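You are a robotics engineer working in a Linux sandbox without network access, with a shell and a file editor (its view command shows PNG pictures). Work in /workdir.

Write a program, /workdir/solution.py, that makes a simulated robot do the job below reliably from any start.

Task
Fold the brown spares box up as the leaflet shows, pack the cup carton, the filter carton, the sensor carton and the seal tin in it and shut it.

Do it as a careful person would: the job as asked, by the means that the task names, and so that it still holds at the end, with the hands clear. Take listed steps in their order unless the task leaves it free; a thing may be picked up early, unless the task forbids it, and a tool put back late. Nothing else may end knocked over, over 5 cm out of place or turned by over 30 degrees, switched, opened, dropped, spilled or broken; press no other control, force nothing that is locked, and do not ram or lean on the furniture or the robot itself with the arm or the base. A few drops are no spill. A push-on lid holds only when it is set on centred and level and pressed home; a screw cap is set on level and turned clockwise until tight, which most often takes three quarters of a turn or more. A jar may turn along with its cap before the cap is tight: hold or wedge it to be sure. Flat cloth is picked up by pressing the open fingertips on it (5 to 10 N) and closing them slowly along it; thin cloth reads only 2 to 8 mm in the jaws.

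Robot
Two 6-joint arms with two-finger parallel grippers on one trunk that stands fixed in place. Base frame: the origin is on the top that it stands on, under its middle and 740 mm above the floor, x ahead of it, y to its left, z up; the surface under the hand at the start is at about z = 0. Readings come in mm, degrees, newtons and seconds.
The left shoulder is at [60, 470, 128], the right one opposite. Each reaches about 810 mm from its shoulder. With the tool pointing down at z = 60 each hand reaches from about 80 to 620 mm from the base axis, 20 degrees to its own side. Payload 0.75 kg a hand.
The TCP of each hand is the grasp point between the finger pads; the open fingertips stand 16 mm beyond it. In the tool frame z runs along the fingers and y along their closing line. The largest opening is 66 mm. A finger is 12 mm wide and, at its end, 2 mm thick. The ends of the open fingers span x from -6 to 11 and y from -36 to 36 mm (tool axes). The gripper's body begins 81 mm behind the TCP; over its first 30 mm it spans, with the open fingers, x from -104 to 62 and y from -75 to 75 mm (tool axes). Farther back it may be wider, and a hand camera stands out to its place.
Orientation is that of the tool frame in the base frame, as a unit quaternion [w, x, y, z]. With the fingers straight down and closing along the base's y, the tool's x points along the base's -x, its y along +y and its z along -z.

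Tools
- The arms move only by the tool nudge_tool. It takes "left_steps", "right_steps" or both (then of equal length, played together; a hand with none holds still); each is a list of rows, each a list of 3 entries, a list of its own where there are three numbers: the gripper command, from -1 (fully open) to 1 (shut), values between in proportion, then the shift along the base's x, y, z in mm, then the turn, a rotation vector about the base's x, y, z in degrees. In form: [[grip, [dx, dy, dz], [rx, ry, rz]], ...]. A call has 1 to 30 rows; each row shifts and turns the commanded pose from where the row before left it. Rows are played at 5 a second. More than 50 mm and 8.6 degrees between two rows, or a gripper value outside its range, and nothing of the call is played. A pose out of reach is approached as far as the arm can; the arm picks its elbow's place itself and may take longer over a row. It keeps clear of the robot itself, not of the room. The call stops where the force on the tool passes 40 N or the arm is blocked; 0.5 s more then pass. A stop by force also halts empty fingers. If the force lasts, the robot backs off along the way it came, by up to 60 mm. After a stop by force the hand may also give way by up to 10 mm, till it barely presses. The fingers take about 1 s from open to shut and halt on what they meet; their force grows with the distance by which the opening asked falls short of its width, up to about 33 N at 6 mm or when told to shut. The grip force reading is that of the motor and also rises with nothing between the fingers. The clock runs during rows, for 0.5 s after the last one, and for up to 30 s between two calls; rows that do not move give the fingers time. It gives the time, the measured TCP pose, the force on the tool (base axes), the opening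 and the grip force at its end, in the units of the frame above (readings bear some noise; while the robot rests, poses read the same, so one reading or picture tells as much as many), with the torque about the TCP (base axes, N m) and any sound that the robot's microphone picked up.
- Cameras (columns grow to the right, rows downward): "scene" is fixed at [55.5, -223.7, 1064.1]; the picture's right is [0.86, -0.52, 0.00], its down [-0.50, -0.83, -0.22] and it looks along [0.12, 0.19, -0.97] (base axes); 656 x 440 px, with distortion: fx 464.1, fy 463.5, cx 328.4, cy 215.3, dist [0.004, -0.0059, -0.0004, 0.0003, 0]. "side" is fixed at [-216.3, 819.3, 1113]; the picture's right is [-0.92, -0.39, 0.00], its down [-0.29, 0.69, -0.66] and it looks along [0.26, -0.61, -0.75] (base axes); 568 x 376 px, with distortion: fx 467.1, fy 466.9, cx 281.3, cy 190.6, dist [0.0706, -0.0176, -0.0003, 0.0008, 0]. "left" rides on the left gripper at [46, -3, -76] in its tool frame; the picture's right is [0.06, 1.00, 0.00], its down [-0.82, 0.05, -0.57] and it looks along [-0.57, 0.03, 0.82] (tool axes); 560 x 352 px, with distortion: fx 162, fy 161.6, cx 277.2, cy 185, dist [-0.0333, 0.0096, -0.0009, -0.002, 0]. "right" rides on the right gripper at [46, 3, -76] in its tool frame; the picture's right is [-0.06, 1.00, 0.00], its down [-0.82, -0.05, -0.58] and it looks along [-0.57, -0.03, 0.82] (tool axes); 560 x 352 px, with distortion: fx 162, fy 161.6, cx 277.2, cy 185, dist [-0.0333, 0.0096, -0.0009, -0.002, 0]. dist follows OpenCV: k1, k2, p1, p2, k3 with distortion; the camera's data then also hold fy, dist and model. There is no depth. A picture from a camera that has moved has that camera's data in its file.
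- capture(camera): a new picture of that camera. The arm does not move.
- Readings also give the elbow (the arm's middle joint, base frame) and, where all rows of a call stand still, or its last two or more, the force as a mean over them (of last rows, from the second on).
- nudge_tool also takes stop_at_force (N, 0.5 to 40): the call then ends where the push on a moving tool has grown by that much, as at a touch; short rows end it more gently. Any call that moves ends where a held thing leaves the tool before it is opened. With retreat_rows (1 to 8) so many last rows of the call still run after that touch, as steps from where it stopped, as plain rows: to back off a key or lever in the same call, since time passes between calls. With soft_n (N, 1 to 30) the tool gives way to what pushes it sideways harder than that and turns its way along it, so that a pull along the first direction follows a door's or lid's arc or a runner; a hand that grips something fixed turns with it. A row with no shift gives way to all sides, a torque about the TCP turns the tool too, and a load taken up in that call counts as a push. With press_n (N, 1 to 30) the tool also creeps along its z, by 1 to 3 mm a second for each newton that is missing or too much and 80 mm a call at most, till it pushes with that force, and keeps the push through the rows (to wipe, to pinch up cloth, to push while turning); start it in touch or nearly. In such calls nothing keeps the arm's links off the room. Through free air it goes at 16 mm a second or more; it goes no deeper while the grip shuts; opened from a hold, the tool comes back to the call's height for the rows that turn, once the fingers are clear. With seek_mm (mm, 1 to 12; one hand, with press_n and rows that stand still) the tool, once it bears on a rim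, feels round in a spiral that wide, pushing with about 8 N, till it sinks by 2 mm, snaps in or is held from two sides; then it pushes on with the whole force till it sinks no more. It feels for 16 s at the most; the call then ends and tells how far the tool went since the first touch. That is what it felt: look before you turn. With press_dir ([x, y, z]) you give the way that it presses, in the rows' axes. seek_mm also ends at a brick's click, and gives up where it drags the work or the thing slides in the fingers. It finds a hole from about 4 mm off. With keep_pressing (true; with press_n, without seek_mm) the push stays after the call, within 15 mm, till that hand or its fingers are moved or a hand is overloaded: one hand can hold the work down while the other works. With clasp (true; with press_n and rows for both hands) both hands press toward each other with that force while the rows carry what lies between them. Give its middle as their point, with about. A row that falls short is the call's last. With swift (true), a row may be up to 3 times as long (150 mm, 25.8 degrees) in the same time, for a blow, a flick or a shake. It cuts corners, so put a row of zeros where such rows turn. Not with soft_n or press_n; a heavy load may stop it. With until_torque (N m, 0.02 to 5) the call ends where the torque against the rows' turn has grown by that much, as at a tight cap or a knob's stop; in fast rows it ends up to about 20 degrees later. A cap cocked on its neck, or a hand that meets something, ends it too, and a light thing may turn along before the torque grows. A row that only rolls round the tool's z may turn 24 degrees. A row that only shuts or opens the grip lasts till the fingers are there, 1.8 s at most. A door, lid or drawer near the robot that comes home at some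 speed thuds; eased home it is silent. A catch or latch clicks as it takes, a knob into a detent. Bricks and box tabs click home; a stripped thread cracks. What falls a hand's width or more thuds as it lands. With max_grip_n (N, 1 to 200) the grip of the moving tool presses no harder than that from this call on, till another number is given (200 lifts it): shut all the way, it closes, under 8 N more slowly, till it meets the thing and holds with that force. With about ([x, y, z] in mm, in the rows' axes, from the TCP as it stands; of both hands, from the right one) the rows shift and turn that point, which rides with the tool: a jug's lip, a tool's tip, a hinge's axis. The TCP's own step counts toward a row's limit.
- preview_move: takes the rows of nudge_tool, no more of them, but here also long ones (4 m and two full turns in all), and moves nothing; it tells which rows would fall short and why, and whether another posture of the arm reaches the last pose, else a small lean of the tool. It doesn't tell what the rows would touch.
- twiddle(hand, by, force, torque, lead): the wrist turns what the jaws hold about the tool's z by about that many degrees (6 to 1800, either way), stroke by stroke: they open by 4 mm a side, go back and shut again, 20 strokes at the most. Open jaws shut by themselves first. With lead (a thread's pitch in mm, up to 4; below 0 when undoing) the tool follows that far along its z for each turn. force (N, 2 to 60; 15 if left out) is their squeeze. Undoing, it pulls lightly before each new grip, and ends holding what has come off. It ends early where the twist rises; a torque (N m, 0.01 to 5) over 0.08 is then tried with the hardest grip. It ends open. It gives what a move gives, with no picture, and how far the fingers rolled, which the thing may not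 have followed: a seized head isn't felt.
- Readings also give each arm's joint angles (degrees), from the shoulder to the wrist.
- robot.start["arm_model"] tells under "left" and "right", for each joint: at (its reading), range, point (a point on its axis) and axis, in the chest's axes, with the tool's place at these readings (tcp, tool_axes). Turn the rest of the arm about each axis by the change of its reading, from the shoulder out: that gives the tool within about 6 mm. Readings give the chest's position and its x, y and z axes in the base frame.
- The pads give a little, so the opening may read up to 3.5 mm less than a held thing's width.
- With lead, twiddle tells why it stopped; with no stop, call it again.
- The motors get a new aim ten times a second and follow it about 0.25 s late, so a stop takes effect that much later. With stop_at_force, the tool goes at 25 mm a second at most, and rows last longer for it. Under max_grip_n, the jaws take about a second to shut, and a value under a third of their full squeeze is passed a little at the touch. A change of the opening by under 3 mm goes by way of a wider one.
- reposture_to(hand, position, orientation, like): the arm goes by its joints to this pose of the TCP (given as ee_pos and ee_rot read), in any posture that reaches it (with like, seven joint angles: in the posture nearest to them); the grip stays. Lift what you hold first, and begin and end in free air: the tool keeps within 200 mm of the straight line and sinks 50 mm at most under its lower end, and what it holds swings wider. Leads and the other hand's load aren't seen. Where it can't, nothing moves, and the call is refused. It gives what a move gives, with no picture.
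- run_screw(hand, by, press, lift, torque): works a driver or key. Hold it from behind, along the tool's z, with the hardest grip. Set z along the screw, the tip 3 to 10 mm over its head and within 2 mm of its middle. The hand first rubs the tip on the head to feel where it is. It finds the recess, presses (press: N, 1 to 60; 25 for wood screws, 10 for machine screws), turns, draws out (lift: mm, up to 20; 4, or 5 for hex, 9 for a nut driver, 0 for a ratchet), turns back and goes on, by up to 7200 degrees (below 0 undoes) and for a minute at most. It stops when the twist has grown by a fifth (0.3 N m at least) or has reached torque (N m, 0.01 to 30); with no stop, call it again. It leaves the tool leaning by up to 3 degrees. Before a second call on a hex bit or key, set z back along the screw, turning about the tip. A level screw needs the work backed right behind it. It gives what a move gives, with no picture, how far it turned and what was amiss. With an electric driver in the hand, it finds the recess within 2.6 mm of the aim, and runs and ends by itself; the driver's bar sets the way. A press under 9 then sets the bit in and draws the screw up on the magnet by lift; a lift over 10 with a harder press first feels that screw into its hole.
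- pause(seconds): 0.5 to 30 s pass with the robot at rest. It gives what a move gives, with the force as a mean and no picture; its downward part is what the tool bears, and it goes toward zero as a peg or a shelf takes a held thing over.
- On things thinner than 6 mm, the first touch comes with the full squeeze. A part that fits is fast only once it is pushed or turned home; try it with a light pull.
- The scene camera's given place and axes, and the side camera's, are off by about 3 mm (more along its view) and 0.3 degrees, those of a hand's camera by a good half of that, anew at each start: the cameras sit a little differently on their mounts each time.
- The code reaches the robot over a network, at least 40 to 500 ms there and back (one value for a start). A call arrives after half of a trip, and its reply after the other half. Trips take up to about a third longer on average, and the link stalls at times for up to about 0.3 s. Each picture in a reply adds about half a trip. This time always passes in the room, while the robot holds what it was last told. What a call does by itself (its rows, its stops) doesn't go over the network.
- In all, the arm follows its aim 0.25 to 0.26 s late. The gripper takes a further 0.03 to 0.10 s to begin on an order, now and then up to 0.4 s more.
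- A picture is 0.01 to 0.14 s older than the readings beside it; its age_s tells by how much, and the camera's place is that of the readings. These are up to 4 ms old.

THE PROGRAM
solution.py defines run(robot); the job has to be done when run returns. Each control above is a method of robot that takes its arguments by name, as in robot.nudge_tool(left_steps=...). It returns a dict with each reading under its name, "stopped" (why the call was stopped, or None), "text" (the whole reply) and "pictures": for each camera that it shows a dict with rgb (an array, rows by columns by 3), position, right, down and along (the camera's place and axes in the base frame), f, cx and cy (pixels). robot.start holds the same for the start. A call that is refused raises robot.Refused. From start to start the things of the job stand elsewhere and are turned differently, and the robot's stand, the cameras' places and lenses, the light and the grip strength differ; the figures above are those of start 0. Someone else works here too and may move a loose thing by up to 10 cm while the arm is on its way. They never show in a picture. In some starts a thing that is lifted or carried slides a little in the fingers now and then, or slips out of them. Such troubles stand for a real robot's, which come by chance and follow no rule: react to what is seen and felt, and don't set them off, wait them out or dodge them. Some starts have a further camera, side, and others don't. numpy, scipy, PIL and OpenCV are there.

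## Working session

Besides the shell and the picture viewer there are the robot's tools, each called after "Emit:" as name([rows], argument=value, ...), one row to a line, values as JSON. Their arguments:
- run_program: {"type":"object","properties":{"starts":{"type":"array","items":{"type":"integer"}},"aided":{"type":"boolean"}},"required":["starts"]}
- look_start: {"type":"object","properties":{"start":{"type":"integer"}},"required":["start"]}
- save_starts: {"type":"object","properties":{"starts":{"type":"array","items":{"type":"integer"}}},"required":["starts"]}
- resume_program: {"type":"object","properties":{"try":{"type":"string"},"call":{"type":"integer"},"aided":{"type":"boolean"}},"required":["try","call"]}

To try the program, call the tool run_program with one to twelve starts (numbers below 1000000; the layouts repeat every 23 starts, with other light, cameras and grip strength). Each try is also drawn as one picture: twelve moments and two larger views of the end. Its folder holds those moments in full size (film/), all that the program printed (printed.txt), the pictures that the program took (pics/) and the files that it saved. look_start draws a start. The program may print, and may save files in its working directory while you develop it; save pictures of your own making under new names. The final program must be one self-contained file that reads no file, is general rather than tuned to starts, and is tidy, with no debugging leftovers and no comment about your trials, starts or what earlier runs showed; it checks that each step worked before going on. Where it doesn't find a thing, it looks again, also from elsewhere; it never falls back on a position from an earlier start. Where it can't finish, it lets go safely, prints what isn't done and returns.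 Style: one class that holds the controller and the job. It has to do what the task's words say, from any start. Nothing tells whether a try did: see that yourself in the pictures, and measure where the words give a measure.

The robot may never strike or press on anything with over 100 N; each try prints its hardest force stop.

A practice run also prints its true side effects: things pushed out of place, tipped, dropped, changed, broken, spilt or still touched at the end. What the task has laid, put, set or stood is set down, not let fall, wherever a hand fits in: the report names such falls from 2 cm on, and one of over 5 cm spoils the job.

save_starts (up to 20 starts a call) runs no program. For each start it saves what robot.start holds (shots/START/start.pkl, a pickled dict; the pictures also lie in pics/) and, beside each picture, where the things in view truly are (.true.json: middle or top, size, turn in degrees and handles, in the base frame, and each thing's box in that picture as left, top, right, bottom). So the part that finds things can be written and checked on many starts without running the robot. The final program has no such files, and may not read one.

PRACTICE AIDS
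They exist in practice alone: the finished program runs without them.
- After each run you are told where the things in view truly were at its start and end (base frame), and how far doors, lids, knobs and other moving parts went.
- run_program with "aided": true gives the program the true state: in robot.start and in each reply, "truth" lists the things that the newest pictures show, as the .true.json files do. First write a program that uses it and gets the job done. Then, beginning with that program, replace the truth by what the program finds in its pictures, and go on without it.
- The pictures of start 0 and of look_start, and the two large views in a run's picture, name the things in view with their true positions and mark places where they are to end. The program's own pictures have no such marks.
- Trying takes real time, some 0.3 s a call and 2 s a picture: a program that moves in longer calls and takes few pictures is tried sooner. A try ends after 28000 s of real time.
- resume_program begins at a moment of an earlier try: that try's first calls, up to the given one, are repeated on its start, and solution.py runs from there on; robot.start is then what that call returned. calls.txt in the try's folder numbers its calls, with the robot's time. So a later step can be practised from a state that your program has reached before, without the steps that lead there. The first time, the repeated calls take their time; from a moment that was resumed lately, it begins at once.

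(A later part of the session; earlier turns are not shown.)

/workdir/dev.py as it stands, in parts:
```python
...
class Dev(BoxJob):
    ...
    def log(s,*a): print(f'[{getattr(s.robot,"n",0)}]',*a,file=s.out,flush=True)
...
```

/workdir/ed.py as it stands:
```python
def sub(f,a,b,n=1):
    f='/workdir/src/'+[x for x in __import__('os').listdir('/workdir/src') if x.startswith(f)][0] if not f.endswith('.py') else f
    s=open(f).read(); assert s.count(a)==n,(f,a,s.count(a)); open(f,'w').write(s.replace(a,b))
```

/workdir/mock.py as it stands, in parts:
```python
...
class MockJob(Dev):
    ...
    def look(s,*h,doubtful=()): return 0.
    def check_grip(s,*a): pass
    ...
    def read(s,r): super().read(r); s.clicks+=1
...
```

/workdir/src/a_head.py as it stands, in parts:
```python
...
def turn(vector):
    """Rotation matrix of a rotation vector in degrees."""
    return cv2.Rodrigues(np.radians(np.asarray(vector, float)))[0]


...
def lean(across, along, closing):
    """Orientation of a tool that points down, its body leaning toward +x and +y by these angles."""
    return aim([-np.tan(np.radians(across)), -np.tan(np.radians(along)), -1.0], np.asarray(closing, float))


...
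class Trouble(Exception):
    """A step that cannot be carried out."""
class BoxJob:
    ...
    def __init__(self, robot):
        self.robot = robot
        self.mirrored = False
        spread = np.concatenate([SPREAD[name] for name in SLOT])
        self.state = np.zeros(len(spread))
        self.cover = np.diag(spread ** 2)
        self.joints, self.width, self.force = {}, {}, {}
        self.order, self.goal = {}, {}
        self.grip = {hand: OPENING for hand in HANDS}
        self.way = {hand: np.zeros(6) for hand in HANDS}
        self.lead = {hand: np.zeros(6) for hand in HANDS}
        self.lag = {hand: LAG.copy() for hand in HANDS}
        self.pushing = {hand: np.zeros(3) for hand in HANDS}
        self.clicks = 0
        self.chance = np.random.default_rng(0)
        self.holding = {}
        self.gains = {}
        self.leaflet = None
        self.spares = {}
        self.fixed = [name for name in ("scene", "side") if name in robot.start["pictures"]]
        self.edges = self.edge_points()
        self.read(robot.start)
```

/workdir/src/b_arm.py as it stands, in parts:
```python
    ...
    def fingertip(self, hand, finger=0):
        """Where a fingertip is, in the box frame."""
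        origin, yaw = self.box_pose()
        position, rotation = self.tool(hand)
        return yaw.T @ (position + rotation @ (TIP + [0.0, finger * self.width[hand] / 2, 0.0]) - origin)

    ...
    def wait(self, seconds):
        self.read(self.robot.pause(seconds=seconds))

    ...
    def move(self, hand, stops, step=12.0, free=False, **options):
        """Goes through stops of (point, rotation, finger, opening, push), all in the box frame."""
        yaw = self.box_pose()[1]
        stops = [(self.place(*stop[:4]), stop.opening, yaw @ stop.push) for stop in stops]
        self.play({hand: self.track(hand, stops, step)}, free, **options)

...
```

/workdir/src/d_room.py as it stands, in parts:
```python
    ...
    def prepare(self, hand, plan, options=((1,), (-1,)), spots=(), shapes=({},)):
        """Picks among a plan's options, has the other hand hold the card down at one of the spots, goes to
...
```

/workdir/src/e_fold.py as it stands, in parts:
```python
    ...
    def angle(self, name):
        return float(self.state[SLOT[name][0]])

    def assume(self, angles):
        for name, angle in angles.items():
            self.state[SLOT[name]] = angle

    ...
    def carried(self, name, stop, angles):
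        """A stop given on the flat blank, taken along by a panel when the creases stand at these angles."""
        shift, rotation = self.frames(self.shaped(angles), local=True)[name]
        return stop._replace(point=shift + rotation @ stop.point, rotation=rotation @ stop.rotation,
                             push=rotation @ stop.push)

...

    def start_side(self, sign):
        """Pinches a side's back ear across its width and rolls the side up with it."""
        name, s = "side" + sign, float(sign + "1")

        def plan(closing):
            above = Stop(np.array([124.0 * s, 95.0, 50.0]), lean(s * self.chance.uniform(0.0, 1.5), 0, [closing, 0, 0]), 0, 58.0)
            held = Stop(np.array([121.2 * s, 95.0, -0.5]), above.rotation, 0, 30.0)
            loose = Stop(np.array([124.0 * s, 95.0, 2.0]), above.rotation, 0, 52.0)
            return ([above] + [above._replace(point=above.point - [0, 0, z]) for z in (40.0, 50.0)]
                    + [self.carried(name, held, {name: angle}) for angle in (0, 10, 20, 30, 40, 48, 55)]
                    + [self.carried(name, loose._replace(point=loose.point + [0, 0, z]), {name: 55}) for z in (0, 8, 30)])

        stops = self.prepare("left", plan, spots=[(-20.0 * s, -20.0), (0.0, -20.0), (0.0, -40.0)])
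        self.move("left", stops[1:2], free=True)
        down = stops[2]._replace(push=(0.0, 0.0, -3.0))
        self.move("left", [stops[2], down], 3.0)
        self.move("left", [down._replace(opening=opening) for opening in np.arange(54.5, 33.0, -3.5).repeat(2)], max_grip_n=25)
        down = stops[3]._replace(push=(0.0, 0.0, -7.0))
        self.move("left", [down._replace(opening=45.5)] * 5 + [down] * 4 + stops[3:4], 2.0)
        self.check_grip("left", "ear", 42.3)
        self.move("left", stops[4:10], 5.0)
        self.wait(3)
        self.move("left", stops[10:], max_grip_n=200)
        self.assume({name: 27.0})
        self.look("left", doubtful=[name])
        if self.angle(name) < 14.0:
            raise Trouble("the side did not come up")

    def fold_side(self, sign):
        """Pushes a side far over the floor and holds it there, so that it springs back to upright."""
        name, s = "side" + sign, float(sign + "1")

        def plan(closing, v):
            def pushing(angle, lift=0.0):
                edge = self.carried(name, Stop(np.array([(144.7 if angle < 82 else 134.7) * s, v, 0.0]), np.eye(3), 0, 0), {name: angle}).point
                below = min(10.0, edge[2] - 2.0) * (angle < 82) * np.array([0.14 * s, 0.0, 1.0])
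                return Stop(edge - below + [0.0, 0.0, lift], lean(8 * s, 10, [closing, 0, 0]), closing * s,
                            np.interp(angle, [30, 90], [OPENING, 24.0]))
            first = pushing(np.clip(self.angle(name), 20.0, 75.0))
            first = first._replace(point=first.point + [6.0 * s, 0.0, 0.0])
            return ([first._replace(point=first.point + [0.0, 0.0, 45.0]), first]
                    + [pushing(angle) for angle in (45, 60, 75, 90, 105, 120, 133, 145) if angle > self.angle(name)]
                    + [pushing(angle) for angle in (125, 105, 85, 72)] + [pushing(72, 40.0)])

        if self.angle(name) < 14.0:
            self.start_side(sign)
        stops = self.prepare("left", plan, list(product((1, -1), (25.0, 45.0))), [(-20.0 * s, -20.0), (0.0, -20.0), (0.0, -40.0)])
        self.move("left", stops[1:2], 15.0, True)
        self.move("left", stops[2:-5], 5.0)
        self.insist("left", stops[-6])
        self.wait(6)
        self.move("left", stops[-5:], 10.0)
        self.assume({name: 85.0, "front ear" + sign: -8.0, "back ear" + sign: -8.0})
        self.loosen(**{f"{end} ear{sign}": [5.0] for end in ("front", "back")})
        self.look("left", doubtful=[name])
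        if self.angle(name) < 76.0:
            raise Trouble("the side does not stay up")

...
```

Emit:
run_program(starts=[0,5,20,7], aided=true)

```text
start 0: the program ran to its end; ended at 91 s after 58 calls; force stops 0; side effects: none; picture: runs/040_start0/film.png
truly, at the start (base frame, mm): brown spares box middle [159.0, 139.0, 2.0], turned 18.0 degrees; cup carton middle [87.0, -313.0, 15.0], turned 79.0 degrees; brown spares box inside top [158.0, 140.0, 3.0], turned 18.0 degrees; filter carton middle [108.0, -228.0, 14.0], turned 70.0 degrees; sensor carton middle [169.0, -335.0, 14.0], turned 72.0 degrees; seal tin middle [192.0, -251.0, 14.0], turned 75.0 degrees; brown spares box right front ear middle [303.0, 82.0, 2.0], turned to -0.0 degrees (shut 90.0, open 0.0); brown spares box inner wall middle [204.0, -4.0, 2.0], turned to 0.0 degrees (shut 90.0, open 0.0); brown spares box wall top middle [196.0, 21.0, 2.0], turned to -0.0 degrees (shut 90.0, open 0.0); brown spares box front wall middle [188.0, 47.0, 2.0], turned to -0.0 degrees (shut 90.0, open 0.0); leaflet middle [486.0, 77.0, 133.0], turned -90.0 degrees; brown spares box right side middle [274.0, 175.0, 2.0], turned to 0.0 degrees (shut 90.0, open 0.0); brown spares box left front ear middle [73.0, 10.0, 2.0], turned to -0.0 degrees (shut 90.0, open 0.0); brown spares box left side middle [44.0, 102.0, 2.0], turned to 0.0 degrees (shut 90.0, open 0.0); brown spares box right back ear middle [245.0, 266.0, 2.0], turned to 0.0 degrees (shut 90.0, open 0.0); brown spares box back wall middle [130.0, 230.0, 2.0], turned to -0.0 degrees (shut 90.0, open 0.0)
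truly, at the end (base frame, mm): brown spares box middle [159.0, 139.0, 2.0], turned 18.0 degrees; cup carton middle [87.0, -313.0, 15.0], turned 79.0 degrees; brown spares box inside top [158.0, 140.0, 3.0], turned 18.0 degrees; filter carton middle [108.0, -228.0, 14.0], turned 70.0 degrees; sensor carton middle [169.0, -335.0, 14.0], turned 72.0 degrees; seal tin middle [192.0, -251.0, 14.0], turned 75.0 degrees; brown spares box right back ear middle [245.0, 266.0, 2.0], turned to 0.0 degrees (shut 90.0, open 0.0); brown spares box right lid wing middle [207.0, 352.0, 2.0], turned to 0.0 degrees (shut 90.0, open 0.0); leaflet middle [486.0, 77.0, 133.0], turned -90.0 degrees; brown spares box right side middle [274.0, 175.0, 2.0], turned to 0.0 degrees (shut 90.0, open 0.0); spares tray middle [139.0, -282.0, 6.0], turned 75.0 degrees; brown spares box right front ear middle [303.0, 82.0, 2.0], turned to -0.0 degrees (shut 90.0, open 0.0); brown spares box back wall middle [130.0, 230.0, 2.0], turned to -0.0 degrees (shut 90.0, open 0.0); brown spares box lid middle [103.0, 316.0, 2.0], turned to 0.0 degrees (shut 90.0, open 0.0); brown spares box lid flap middle [77.0, 398.0, 2.0], turned to 0.0 degrees (shut 90.0, open 0.0)
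truly, parts that move: brown spares box right front ear turns from 90 (shut) to 0 (open) degrees: -0 at the start, -0 to -0 on the way, -0 at the end; brown spares box inner wall turns from 90 (shut) to 0 (open) degrees: 0 at the start, 0 to 0 on the way, 0 at the end; brown spares box wall top turns from 90 (shut) to 0 (open) degrees: -0 at the start, -0 to -0 on the way, -0 at the end; brown spares box front wall turns from 90 (shut) to 0 (open) degrees: -0 at the start, -0 to -0 on the way, -0 at the end; brown spares box right side turns from 90 (shut) to 0 (open) degrees: 0 at the start, 0 to 0 on the way, 0 at the end; brown spares box left front ear turns from 90 (shut) to 0 (open) degrees: -0 at the start, -0 to -0 on the way, -0 at the end; brown spares box left side turns from 90 (shut) to 0 (open) degrees: 0 at the start, 0 to 0 on the way, 0 at the end; brown spares box right back ear turns from 90 (shut) to 0 (open) degrees: 0 at the start, 0 to 0 on the way, 0 at the end
Stopped, because no room to slide the blank. Not done: fold a side up; fold a side up; fold a back ear in; fold a back ear in; fold a front ear in; fold a front ear in; fold and lock the front wall.

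start 5: the program ran to its end; ended at 84 s after 58 calls; force stops 0; side effects: none; picture: runs/040_start5/film.png
truly, at the start (base frame, mm): brown spares box middle [174.0, -128.0, 2.0], turned 160.0 degrees; cup carton middle [253.0, 334.0, 15.0], turned -86.0 degrees; brown spares box inside top [173.0, -130.0, 3.0], turned 160.0 degrees; filter carton middle [254.0, 247.0, 14.0], turned -95.0 degrees; sensor carton middle [168.0, 334.0, 14.0], turned -93.0 degrees; seal tin middle [167.0, 247.0, 14.0], turned -90.0 degrees; brown spares box left lid wing middle [213.0, -343.0, 2.0], turned to 0.0 degrees (shut 90.0, open 0.0); brown spares box left back ear middle [255.0, -259.0, 2.0], turned to 0.0 degrees (shut 90.0, open 0.0); spares tray middle [210.0, 291.0, 6.0], turned -90.0 degrees; brown spares box left side middle [287.0, -169.0, 2.0], turned to 0.0 degrees (shut 90.0, open 0.0); brown spares box lid flap middle [81.0, -384.0, 2.0], turned to 0.0 degrees (shut 90.0, open 0.0); brown spares box lid middle [110.0, -303.0, 2.0], turned to 0.0 degrees (shut 90.0, open 0.0); brown spares box back wall middle [141.0, -218.0, 2.0], turned to -0.0 degrees (shut 90.0, open 0.0); brown spares box left front ear middle [320.0, -77.0, 2.0], turned to -0.0 degrees (shut 90.0, open 0.0)
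truly, at the end (base frame, mm): brown spares box middle [174.0, -128.0, 2.0], turned 160.0 degrees; cup carton middle [253.0, 334.0, 15.0], turned -86.0 degrees; brown spares box inside top [173.0, -130.0, 3.0], turned 160.0 degrees; filter carton middle [254.0, 247.0, 14.0], turned -95.0 degrees; sensor carton middle [168.0, 334.0, 14.0], turned -93.0 degrees; seal tin middle [167.0, 247.0, 14.0], turned -90.0 degrees; brown spares box left back ear middle [255.0, -259.0, 2.0], turned to 0.0 degrees (shut 90.0, open 0.0); brown spares box left lid wing middle [213.0, -343.0, 2.0], turned to 0.0 degrees (shut 90.0, open 0.0); spares tray middle [210.0, 291.0, 6.0], turned -90.0 degrees; brown spares box left side middle [287.0, -169.0, 2.0], turned to 0.0 degrees (shut 90.0, open 0.0); brown spares box back wall middle [141.0, -218.0, 2.0], turned to -0.0 degrees (shut 90.0, open 0.0); brown spares box lid middle [110.0, -303.0, 2.0], turned to 0.0 degrees (shut 90.0, open 0.0); brown spares box left front ear middle [320.0, -77.0, 2.0], turned to -0.0 degrees (shut 90.0, open 0.0); brown spares box lid flap middle [81.0, -384.0, 2.0], turned to 0.0 degrees (shut 90.0, open 0.0)
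truly, parts that move: brown spares box left lid wing turns from 90 (shut) to 0 (open) degrees: 0 at the start, 0 to 0 on the way, 0 at the end; brown spares box left back ear turns from 90 (shut) to 0 (open) degrees: 0 at the start, 0 to 0 on the way, 0 at the end; brown spares box left side turns from 90 (shut) to 0 (open) degrees: 0 at the start, 0 to 0 on the way, 0 at the end; brown spares box lid flap turns from 90 (shut) to 0 (open) degrees: 0 at the start, 0 to 0 on the way, 0 at the end; brown spares box lid turns from 90 (shut) to 0 (open) degrees: 0 at the start, 0 to 0 on the way, 0 at the end; brown spares box back wall turns from 90 (shut) to 0 (open) degrees: -0 at the start, -0 to -0 on the way, -0 at the end; brown spares box left front ear turns from 90 (shut) to 0 (open) degrees: -0 at the start, -0 to -0 on the way, -0 at the end; brown spares box right back ear turns from 90 (shut) to 0 (open) degrees: 0 at the start, 0 to 0 on the way, 0 at the end
Stopped, because no room to slide the blank. Not done: fold a side up; fold a side up; fold a back ear in; fold a back ear in; fold a front ear in; fold a front ear in; fold and lock the front wall.

start 20: the program ran to its end; ended at 76 s after 58 calls; force stops 0; side effects: none; picture: runs/040_start20/film.png
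truly, at the start (base frame, mm): brown spares box middle [135.0, 146.0, 2.0], turned -3.0 degrees; cup carton middle [259.0, -284.0, 15.0], turned -176.0 degrees; brown spares box inside top [135.0, 148.0, 3.0], turned -3.0 degrees; filter carton middle [172.0, -286.0, 14.0], turned 175.0 degrees; sensor carton middle [258.0, -199.0, 14.0], turned 177.0 degrees; seal tin middle [171.0, -199.0, 14.0], turned -180.0 degrees; brown spares box right front ear middle [250.0, 43.0, 2.0], turned to -0.0 degrees (shut 90.0, open 0.0); brown spares box right side middle [255.0, 141.0, 2.0], turned to 0.0 degrees (shut 90.0, open 0.0); brown spares box inner wall middle [128.0, -3.0, 2.0], turned to 0.0 degrees (shut 90.0, open 0.0); brown spares box wall top middle [129.0, 23.0, 2.0], turned to -0.0 degrees (shut 90.0, open 0.0); brown spares box front wall middle [130.0, 51.0, 2.0], turned to -0.0 degrees (shut 90.0, open 0.0); leaflet middle [494.0, 149.0, 133.0], turned -99.0 degrees; spares tray middle [216.0, -241.0, 6.0], turned -180.0 degrees; brown spares box right back ear middle [260.0, 236.0, 2.0], turned to 0.0 degrees (shut 90.0, open 0.0); brown spares box left front ear middle [10.0, 55.0, 2.0], turned to -0.0 degrees (shut 90.0, open 0.0); brown spares box back wall middle [139.0, 242.0, 2.0], turned to -0.0 degrees (shut 90.0, open 0.0)
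truly, at the end (base frame, mm): brown spares box middle [135.0, 146.0, 2.0], turned -3.0 degrees; cup carton middle [259.0, -284.0, 15.0], turned -176.0 degrees; brown spares box inside top [135.0, 148.0, 3.0], turned -3.0 degrees; filter carton middle [172.0, -286.0, 14.0], turned 175.0 degrees; sensor carton middle [258.0, -199.0, 14.0], turned 177.0 degrees; seal tin middle [171.0, -199.0, 14.0], turned -180.0 degrees; leaflet middle [494.0, 149.0, 133.0], turned -99.0 degrees; brown spares box right lid wing middle [254.0, 330.0, 2.0], turned to 0.0 degrees (shut 90.0, open 0.0); brown spares box right back ear middle [260.0, 236.0, 2.0], turned to 0.0 degrees (shut 90.0, open 0.0); spares tray middle [216.0, -241.0, 6.0], turned -180.0 degrees; brown spares box lid middle [144.0, 332.0, 2.0], turned to 0.0 degrees (shut 90.0, open 0.0); brown spares box lid flap middle [148.0, 418.0, 2.0], turned to 0.0 degrees (shut 90.0, open 0.0); brown spares box right side middle [255.0, 141.0, 2.0], turned to 0.0 degrees (shut 90.0, open 0.0); brown spares box back wall middle [139.0, 242.0, 2.0], turned to -0.0 degrees (shut 90.0, open 0.0); brown spares box right front ear middle [250.0, 43.0, 2.0], turned to -0.0 degrees (shut 90.0, open 0.0)
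truly, parts that move: brown spares box right front ear turns from 90 (shut) to 0 (open) degrees: -0 at the start, -0 to -0 on the way, -0 at the end; brown spares box right side turns from 90 (shut) to 0 (open) degrees: 0 at the start, 0 to 0 on the way, 0 at the end; brown spares box inner wall turns from 90 (shut) to 0 (open) degrees: 0 at the start, 0 to 0 on the way, 0 at the end; brown spares box wall top turns from 90 (shut) to 0 (open) degrees: -0 at the start, -0 to -0 on the way, -0 at the end; brown spares box front wall turns from 90 (shut) to 0 (open) degrees: -0 at the start, -0 to -0 on the way, -0 at the end; brown spares box right back ear turns from 90 (shut) to 0 (open) degrees: 0 at the start, 0 to 0 on the way, 0 at the end; brown spares box left front ear turns from 90 (shut) to 0 (open) degrees: -0 at the start, -0 to -0 on the way, -0 at the end; brown spares box back wall turns from 90 (shut) to 0 (open) degrees: -0 at the start, -0 to -0 on the way, -0 at the end
Stopped, because no room to slide the blank. Not done: fold a side up; fold a side up; fold a back ear in; fold a back ear in; fold a front ear in; fold a front ear in; fold and lock the front wall.

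start 7: the program ran to its end; ended at 411 s after 199 calls; force stops 0; side effects: none; picture: runs/040_start7/film.png
truly, at the start (base frame, mm): brown spares box middle [187.0, -119.0, 2.0], turned -151.0 degrees; cup carton middle [55.0, 317.0, 15.0], turned -24.0 degrees; brown spares box inside top [187.0, -121.0, 3.0], turned -151.0 degrees; filter carton middle [133.0, 277.0, 14.0], turned -33.0 degrees; sensor carton middle [15.0, 242.0, 14.0], turned -31.0 degrees; seal tin middle [91.0, 200.0, 14.0], turned -28.0 degrees; brown spares box left front ear middle [245.0, 24.0, 2.0], turned to -0.0 degrees (shut 90.0, open 0.0); brown spares box left side middle [292.0, -61.0, 2.0], turned to 0.0 degrees (shut 90.0, open 0.0); brown spares box front wall middle [140.0, -35.0, 2.0], turned to -0.0 degrees (shut 90.0, open 0.0); brown spares box left back ear middle [338.0, -144.0, 2.0], turned to 0.0 degrees (shut 90.0, open 0.0); brown spares box wall top middle [127.0, -11.0, 2.0], turned to -0.0 degrees (shut 90.0, open 0.0); brown spares box inner wall middle [114.0, 12.0, 2.0], turned to -0.0 degrees (shut 90.0, open 0.0); brown spares box back wall middle [233.0, -203.0, 2.0], turned to -0.0 degrees (shut 90.0, open 0.0); brown spares box left lid wing middle [374.0, -232.0, 2.0], turned to 0.0 degrees (shut 90.0, open 0.0); brown spares box right front ear middle [34.0, -92.0, 2.0], turned to -0.0 degrees (shut 90.0, open 0.0); brown spares box right side middle [81.0, -178.0, 2.0], turned to 0.0 degrees (shut 90.0, open 0.0)
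truly, at the end (base frame, mm): brown spares box middle [209.0, -81.0, 2.0], turned 180.0 degrees; cup carton middle [55.0, 317.0, 15.0], turned -24.0 degrees; brown spares box inside top [209.0, -83.0, 3.0], turned 180.0 degrees; filter carton middle [133.0, 277.0, 14.0], turned -33.0 degrees; sensor carton middle [15.0, 242.0, 14.0], turned -31.0 degrees; seal tin middle [91.0, 200.0, 14.0], turned -28.0 degrees; brown spares box left lid wing middle [318.0, -271.0, 2.0], turned to 0.4 degrees (shut 90.0, open 0.0); brown spares box left back ear middle [310.0, -176.0, 25.0], turned to -4.3 degrees (shut 90.0, open 0.0); brown spares box lid flap middle [207.0, -353.0, 2.0], turned to 0.3 degrees (shut 90.0, open 0.0); brown spares box lid middle [208.0, -267.0, 2.0], turned to 0.0 degrees (shut 90.0, open 0.0); brown spares box back wall middle [208.0, -177.0, 2.0], turned to -0.0 degrees (shut 90.0, open 0.0); brown spares box left side middle [308.0, -81.0, 26.0], turned to 83.6 degrees (shut 90.0, open 0.0); brown spares box right lid wing middle [98.0, -270.0, 2.0], turned to 0.3 degrees (shut 90.0, open 0.0); spares tray middle [73.0, 259.0, 6.0], turned -28.0 degrees; brown spares box left front ear middle [311.0, 16.0, 25.0], turned to -4.3 degrees (shut 90.0, open 0.0); brown spares box inner wall middle [209.0, 69.0, 3.0], turned to -0.0 degrees (shut 90.0, open 0.0)
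truly, parts that move: brown spares box left front ear turns from 90 (shut) to 0 (open) degrees: -0 at the start, -16.2 to 0.1 on the way, -4.3 at the end; brown spares box left side turns from 90 (shut) to 0 (open) degrees: 0 at the start, 0 to 141.9 on the way, 83.6 at the end; brown spares box front wall turns from 90 (shut) to 0 (open) degrees: -0 at the start, -0.1 to 0.7 on the way, 0.5 at the end; brown spares box left back ear turns from 90 (shut) to 0 (open) degrees: 0 at the start, -16.2 to 1 on the way, -4.3 at the end; brown spares box wall top turns from 90 (shut) to 0 (open) degrees: -0 at the start, -0 to 0.8 on the way, 0.5 at the end; brown spares box inner wall turns from 90 (shut) to 0 (open) degrees: -0 at the start, -0 to -0 on the way, -0 at the end; brown spares box back wall turns from 90 (shut) to 0 (open) degrees: -0 at the start, -0.2 to 0.1 on the way, -0 at the end; brown spares box left lid wing turns from 90 (shut) to 0 (open) degrees: 0 at the start, 0 to 0.5 on the way, 0.4 at the end
Stopped, because the right hand does not hold the ear. Not done: fold a side up; fold a back ear in; fold a back ear in; fold a front ear in; fold a front ear in; fold and lock the front wall.
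```

```bash
cd /workdir; for d in $(ls runs | tail -4); do echo == $d; grep -v "  look\|choose" runs/$d/out.txt | cut -c1-150; done
```

```text
== 040_start0
[6] STEP 0 calibrate left t 9 box [163.8 139.8  17.6]
[18] STEP 1 calibrate right t 32 box [159.4 138.8  17.6]
[30] STEP 2 fold_side + t 59 box [161.  139.2  17.7]
[30] TROUBLE no room to slide the blank
[38] TROUBLE no room to slide the blank
[46] TROUBLE no room to slide the blank
[54] TROUBLE no room to slide the blank
[58] END t 91 dbox [ 2.7  0.3 -0.3] 
== 040_start20
[6] STEP 0 calibrate left t 9 box [142.3 144.5  -2.7]
[18] STEP 1 calibrate right t 28 box [140.3 145.7  -2.7]
[30] STEP 2 fold_side + t 51 box [139.6 145.2  -2.9]
[30] TROUBLE no room to slide the blank
[38] TROUBLE no room to slide the blank
[46] TROUBLE no room to slide the blank
[54] TROUBLE no room to slide the blank
[58] END t 76 dbox [ 5.3 -0.9  0.1] 
== 040_start5
[6] STEP 0 calibrate left t 8 box [166.  128.1  20.1]
[18] STEP 1 calibrate right t 30 box [167.6 127.3  20.1]
[30] STEP 2 fold_side + t 54 box [167.8 128.9  20.2]
[30] TROUBLE no room to slide the blank
[38] TROUBLE no room to slide the blank
[46] TROUBLE no room to slide the blank
[54] TROUBLE no room to slide the blank
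[58] END t 84 dbox [-6.7  0.4  0.2] 
== 040_start7
[6] STEP 0 calibrate left t 9 box [182.4 122.3 -29.1]
[18] STEP 1 calibrate right t 27 box [183.7 119.9 -29.1]
[30] STEP 2 fold_side + t 50 box [182.4 120.8 -29.1]
[95]   done s+ 84/84
[95] STEP 3 fold_side - t 181 box [208.4  89.3   0.5]
[104] STOP stopped in row 6 (right hand): the held thing left the tool; the commanded pose is now the measured one [('fold_side', 17), ('start_side', 
[111] TROUBLE the side did not come up
[135] TROUBLE the right hand does not hold the ear
[160] STOP stopped in row 4 (right hand): the held thing left the tool; the commanded pose is now the measured one [('fold_side', 17), ('start_side', 
[167] TROUBLE the side did not come up
[191] TROUBLE the right hand does not hold the ear
[199] END t 411 dbox [-4.5  5.1  1. ] 
```

```bash
cd /workdir; python3 - <<'EOF'
from ed import sub
sub('d_zseat','[(0.0, 230.0), (45.0, 200.0), (0.0, 170.0)]','[(60.0, v) for v in (220.0, 180.0, 140.0, 100.0, 50.0)]')
sub('d_zseat','[(0.0, -150.0), (40.0, -150.0), (0.0, -95.0)]','[(40.0, v) for v in (-150.0, -95.0, -45.0)]')
EOF
python3 show.py 040_start7 64 76 | cut -c1-150 | grep start_side;  python3 show.py 040_start7 96 199 | grep start_side | grep -v "wait\|prepare"| cut -c1-150; grep "look l\|choose" runs/040_start7/out.txt | cut -c1-100
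```

```text
64 side17.start_side12.prepare6.hold4 r [-0.3 -43. 11.7] err[0 -3 -3] F[-3 -10 3] w0.3 box[215 92 0 0]
65 side17.start_side12.prepare6.hold5 r [-0.5 -40.4 5.5] err[0 0 -1] F[6 18 20] w0.3 box[215 92 0 0]
66 e17.start_side12.prepare9.travel35 l [125.6 93.3 49.5] err[2 -2 0] F[2 -3 6] w58.2 box[215 91 0 0]
70 fold_side17.start_side13 l [124.5 95.4 8.6] err[0 0 -1] F[2 -2 6] w58.2 box[214 91 0 0]
71 fold_side17.start_side15 l [124.7 95.3 3.9] err[1 0 4] F[-2 1 19] w58.7 box[214 91 0 0]
72 fold_side17.start_side16 l [122. 94.5 0.8] err[-2 -1 1] F[-6 4 13] w41.7 box[215 90 0 0]
73 fold_side17.start_side18 l [122.1 93.9 1.6] err[1 -1 2] F[-7 4 -8] w41.7 box[215 90 -1 0]
74 fold_side17.start_side20 l [112.6 94. 21.8] err[0 -1 1] F[1 -6 6] w41.7 box[215 90 0 0] s+=54
75 fold_side17.start_side21.wait1 box[214 90 0 0]
76 fold_side17.start_side22 l [88.8 99.6 40.4] err[2 5 -1] F[5 -9 -8] w52.2 box[214 90 0 0] s+=28
100 fold_side17.start_side13 l [-123.9 94.6 11.] err[0 0 1] F[0 -2 6] w58.1 box[212 88 1 0]
101 fold_side17.start_side15 l [-123.7 95.4 3.] err[0 0 3] F[-1 -3 24] w58.0 box[212 88 1 0]
102 fold_side17.start_side16 l [-120.1 95.2 2.7] err[4 0 3] F[3 3 17] w40.6 box[213 88 0 0]
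103 fold_side17.start_side18 l [-120.2 94.8 3.] err[1 0 4] F[-2 8 -2] w40.6 box[213 88 0 0]
104 fold_side17.start_side20 l [-118.4 93. 5.8] err[-6 -2 -15] F[3 -8 6] w30.2 box[212 88 1 0] STOP
105 fold_side17.start_side20 l [-111.8 95. 19.5] err[0 0 -1] F[-7 8 2] w30.3 r [-1.4 -40.6 5.3] err[-3 -4 -1] F[-4 -12 28] w0.3 box[212 89 1 0]
107 fold_side17.start_side22 l [-87.1 96.8 41.5] err[0 2 0] F[-2 0 -9] w51.9 box[212 89 1 0]
132 fold_side17.start_side13 l [-125.9 95.5 9.4] err[-2 1 -1] F[0 -3 6] w58.5 box[212 88 1 0]
133 fold_side17.start_side15 l [-123.9 94.5 3.5] err[0 0 3] F[-3 3 26] w58.0 box[212 88 1 0]
134 fold_side17.start_side16 l [-123.6 93.6 3.8] err[0 -1 4] F[1 6 16] w35.2 box[213 87 1 0]
135 fold_side17.start_side18 l [-119.3 86.3 7.2] err[2 -9 8] F[-2 9 0] w29.8 box[213 87 0 0]
156 fold_side17.start_side13 l [-125. 94.2 9.8] err[-1 -1 0] F[-2 -2 7] w57.8 box[211 85 0 0]
157 fold_side17.start_side15 l [-124.7 94.3 4.2] err[-1 -1 4] F[-1 -2 30] w57.8 box[211 85 0 0]
158 fold_side17.start_side16 l [-120.6 94.2 3.8] err[3 -1 4] F[2 1 21] w41.1 box[211 85 0 0]
159 fold_side17.start_side18 l [-120.6 94. 3.9] err[1 -1 4] F[-1 11 4] w41.1 box[211 85 0 0]
160 fold_side17.start_side20 l [-116. 92.9 5.] err[-4 -2 -16] F[4 -6 5] w30.2 box[211 84 1 0] STOP
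161 fold_side17.start_side20 l [-113.8 95.5 19.] err[-1 0 -2] F[-7 8 4] w30.1 r [-2.5 -41.1 6.3] err[-3 -3 0] F[8 14 23] w0.3 box[209 84 1 0]
163 fold_side17.start_side22 l [-89.8 96.4 38.8] err[-3 1 -3] F[-1 1 -8] w51.8 box[209 84 1 0]
188 fold_side17.start_side13 l [-125. 94.4 10.5] err[-1 -1 1] F[1 -3 5] w58.0 box[209 84 1 0]
189 fold_side17.start_side15 l [-124.9 94.8 3.8] err[-1 0 4] F[-1 1 27] w57.8 box[209 84 1 0]
190 fold_side17.start_side16 l [-122.8 94.1 3.8] err[1 -1 4] F[2 -1 25] w35.9 box[209 83 0 0]
191 fold_side17.start_side18 l [-123.9 93.8 4.9] err[-3 -1 5] F[-6 12 0] w30.7 box[209 83 0 0]
[61] choose left 11.0 (1,) [  0. -40.]
[69]   look l [-0.7  1.6 -0.8] moved 1 cpu 0.2 dbox [-4.   1.2 -0.2] 
[80]   look l [-0.1  2.4 -2.1] moved 2 cpu 0.5 dbox [-4.2  1.4 -0.1] 
[80] choose left 20.0 (1, 25.0) None
[84]   look l [1.1 1.6 1.1] moved 1 cpu 0.2 dbox [-4.   0.8 -0.2] 
[95]   look l [ 2.6 -0.2  1.1] moved 2 cpu 0.5 dbox [-3.6  0.3 -0.5] 
[95] choose left 11.0 (1,) None
[99]   look l [-0.6 -1.   0.7] moved 1 cpu 0.2 dbox [-3.1  1.3 -0.5] 
[111]   look l [ 1.3 -0.5  0.1] moved 1 cpu 0.7 dbox [-4.2  0.8 -0.2] 
[123] choose left 12.0 (1,) [  0. -40.]
[131]   look l [0.1 1.6 0.4] moved 1 cpu 0.2 dbox [-3.5  1.3  0.1] 
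[147] choose left 8.0 (1,) [  0. -40.]
[155]   look l [ 0.1  2.8 -0.5] moved 2 cpu 0.2 dbox [-4.   1.9  0.4] 
[167]   look l [4.4 2.6 0. ] moved 3 cpu 0.8 dbox [-4.6  1.7 -0.1] 
[179] choose left 8.0 (1,) [  0. -40.]
[187]   look l [-0.8  0.7 -0.2] moved 0 cpu 0.2 dbox [-4.5  2.1 -0. ] 
```

```bash
cd /workdir; python3 - <<'EOF'
from ed import sub
s=open('src/e_fold.py').read(); i=s.index('    def start_side('); k=s.index('    def fold_side(')
open('src/e_fold.py','w').write(s[:i]+'''    def enter_slit(self, inner):
        """Feels for the slit beside a back ear with the inner finger, which stands over the back wall. Gives the stop with both fingers on the table."""
        s, level = np.sign(inner.point[0]), turn([0, 6.0 * np.sign(inner.point[0]), 0]) @ inner.rotation

        def touch(stop, shift, height):
            above = stop._replace(point=np.array([stop.point[0] + s * shift, stop.point[1], height + 7.0]))
            self.move("left", [above, above._replace(point=above.point - [0.0, 0.0, 8.0], push=(0.0, 0.0, -8.0))], 3.0)
            return self.fingertip("left", stop.finger)

        outer = Stop(inner.point + [s * inner.opening, 0.0, 0.0], turn([0, 6.0 * s, 0]) @ level, -inner.finger, inner.opening)
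        table, tip = touch(outer, 0.0, 1.0)[2], touch(inner, 0.0, 4.0)
        card, shift = tip[2], 0.0
        for u in 99.0 + np.array([0.0, -1.3, 1.3, -2.6, 2.6, 0.0, -3.9, 3.9]):
            shift += u - s * tip[0]
            tip = touch(inner, shift, card)
            self.log("  peck", tip, round(table, 1), round(card, 1))
            if tip[2] < card - 1.3:
                tilt = np.degrees((card - CARD - table) / inner.opening)
                return Stop(np.array([*tip[:2], card - CARD - 1.0]), turn([0, s * tilt, 0]) @ level, inner.finger, inner.opening, (0.0, 0.0, -6.0))
        raise Trouble("the finger did not find the slit beside the ear")

    def start_side(self, sign):
        """Pinches a side's back ear across its width and rolls the side up with it."""
        name, s = "side" + sign, float(sign + "1")

        def plan(closing):
            inner = Stop(np.array([93.0 * s, 95.0, 12.0]), lean(-6 * s, 0, [closing, 0, 0]), -closing * s, 60.0)
            held = Stop(np.array([121.2 * s, 95.0, -0.5]), lean(0, 0, [closing, 0, 0]), 0, 30.0)
            loose = Stop(np.array([124.0 * s, 95.0, 2.0]), held.rotation, 0, 52.0)
            return ([inner._replace(point=inner.point + [0.0, 0.0, 35.0]), inner]
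                    + [self.carried(name, held, {name: angle}) for angle in (10, 20, 30, 40, 48, 55)]
                    + [self.carried(name, loose._replace(point=loose.point + [0, 0, z]), {name: 55}) for z in (0, 8, 30)])

        stops = self.prepare("left", plan, spots=[(-20.0 * s, -20.0), (0.0, -20.0), (0.0, -40.0)])
        self.move("left", stops[1:2], free=True)
        down = self.enter_slit(stops[1])
        pinch = down._replace(point=down.point + [22.0 * s, 0.0, 0.0], finger=0, opening=30.0)
        self.move("left", [down._replace(opening=52.0), down._replace(opening=47.0)] + [pinch] * 5, 3.0, max_grip_n=25)
        self.check_grip("left", "ear", 42.3)
        self.move("left", stops[2:8], 5.0)
        self.wait(3)
        self.move("left", stops[8:], max_grip_n=200)
        self.assume({name: 27.0})
        self.look("left", doubtful=[name])
        if self.angle(name) < 14.0:
            raise Trouble("the side did not come up")

'''+s[k:])
sub('a_head','''        self.chance = np.random.default_rng(0)\n''','')
EOF
sed -n 1,50p mock.py
```

```text
"""kinematic dry run of the whole job: python3 mock.py START [START...]"""
import os; os.environ['OMP_NUM_THREADS']='1'; os.environ['OPENBLAS_NUM_THREADS']='1'
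import sys,copy,runpy; sys.path.insert(0,'/workdir')
from dev import *
class Mock:
    class Refused(Exception): pass
    mock=True
    def __init__(s,start):
        s.start=start; s.r=copy.copy(start); s.pics=start['pictures']; s.t=0; s.n=0; s.r['text']=''; s.r['stopped']=None
        s.p={h:np.array(start[h+'_ee_pos']) for h in HANDS}; s.R={h:Rotation.from_quat(np.roll(start[h+'_ee_rot'],-1)).as_matrix() for h in HANDS}
        s.q={h:np.radians(np.delete(start[h+'_joint angles'],2)) for h in HANDS}
    def out(s):
        for h in HANDS:
            s.q[h]=BoxJob.inverse(h,s.p[h],s.R[h],s.q[h])
            s.r[h+'_ee_pos']=s.p[h].tolist(); s.r[h+'_ee_rot']=np.roll(Rotation.from_matrix(s.R[h]).as_quat(),1).tolist(); s.r[h+'_joint angles']=np.insert(np.degrees(s.q[h]),2,0).tolist()
        s.n+=1; s.r['time_s']=round(s.t,1); s.r['pictures']={}; return copy.copy(s.r)
    def nudge_tool(s,**k):
        for h in HANDS:
            rows=k.get(h+'_steps',[])
            assert len(rows)<=30
            for g,d,r in rows:
                assert np.linalg.norm(d)<=50 and np.linalg.norm(r)<=8.6 and abs(g)<=1,(g,d,r)
                s.p[h]=s.p[h]+d; s.R[h]=turn(r)@s.R[h]; s.q[h]=BoxJob.inverse(h,s.p[h],s.R[h],s.q[h]); s.r[h+'_grip_width']=33*(1-g)
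        s.t+=.7+.2*max(len(k.get(h+'_steps',[])) for h in HANDS); return s.out()
    def reposture_to(s,hand,position,orientation,like):
        s.p[hand]=np.array(position); s.R[hand]=Rotation.from_quat(np.roll(orientation,-1)).as_matrix(); s.q[hand]=np.radians(np.delete(like,2)); s.t+=3; return s.out()
    def pause(s,seconds): s.t+=seconds; return s.out()
    def capture(s,camera):
        s.t+=.4; return {'pictures':{camera:s.pics[camera]},'text':'','stopped':None}
class MockJob(Dev):
    def friction(s,hand,q,way): return np.zeros(6)
    def yielding(s,hand,q,push): return np.zeros(6)
    def look(s,*h,doubtful=()): return 0.
    def check_grip(s,*a): pass
    def spot_spare(s,name):
        if name not in s.spares: a=[m for m,_ in s.spares.values()]; s.spares[name]=(np.mean(a,0),0.)
        return True
    def fit(s,*a): pass
    def mismatch(s,v): return 0.
    def read(s,r): super().read(r); s.clicks+=1
    def attempt(s,stage,step,arguments,creases):
        s.log('STEP',step.__name__,*arguments,'t',round(s.robot.time),'box',s.state[SLOT['box']])
        try: stage and s.seat_box(stage); step(*arguments)
        except Trouble as t: s.log('TROUBLE',step.__name__,t,traceback.extract_tb(t.__traceback__)[1].line[:80]); raise
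    def play(s,tracks,free=False,again=4,**k):
        n=max(len(t) for t in tracks.values()); worst=1e9; room=1e9
        for i in range(n):
            c=[(tracks[h][min(i,len(tracks[h])-1)][:2] if h in tracks else (s.goal.get(h,s.joints[h]),s.grip[h])) for h in HANDS]
            b=s.balls('left',*c[0]),s.balls('right',*c[1]); worst=min(worst,s.apart(*b)); room=min(room,*[s.off_room(x) for x,h in zip(b,HANDS) if h in tracks])
        if worst<3 or room<3: s.log('CLOSE arms',round(worst),'room',round(room),list(tracks),where()[:3])
```

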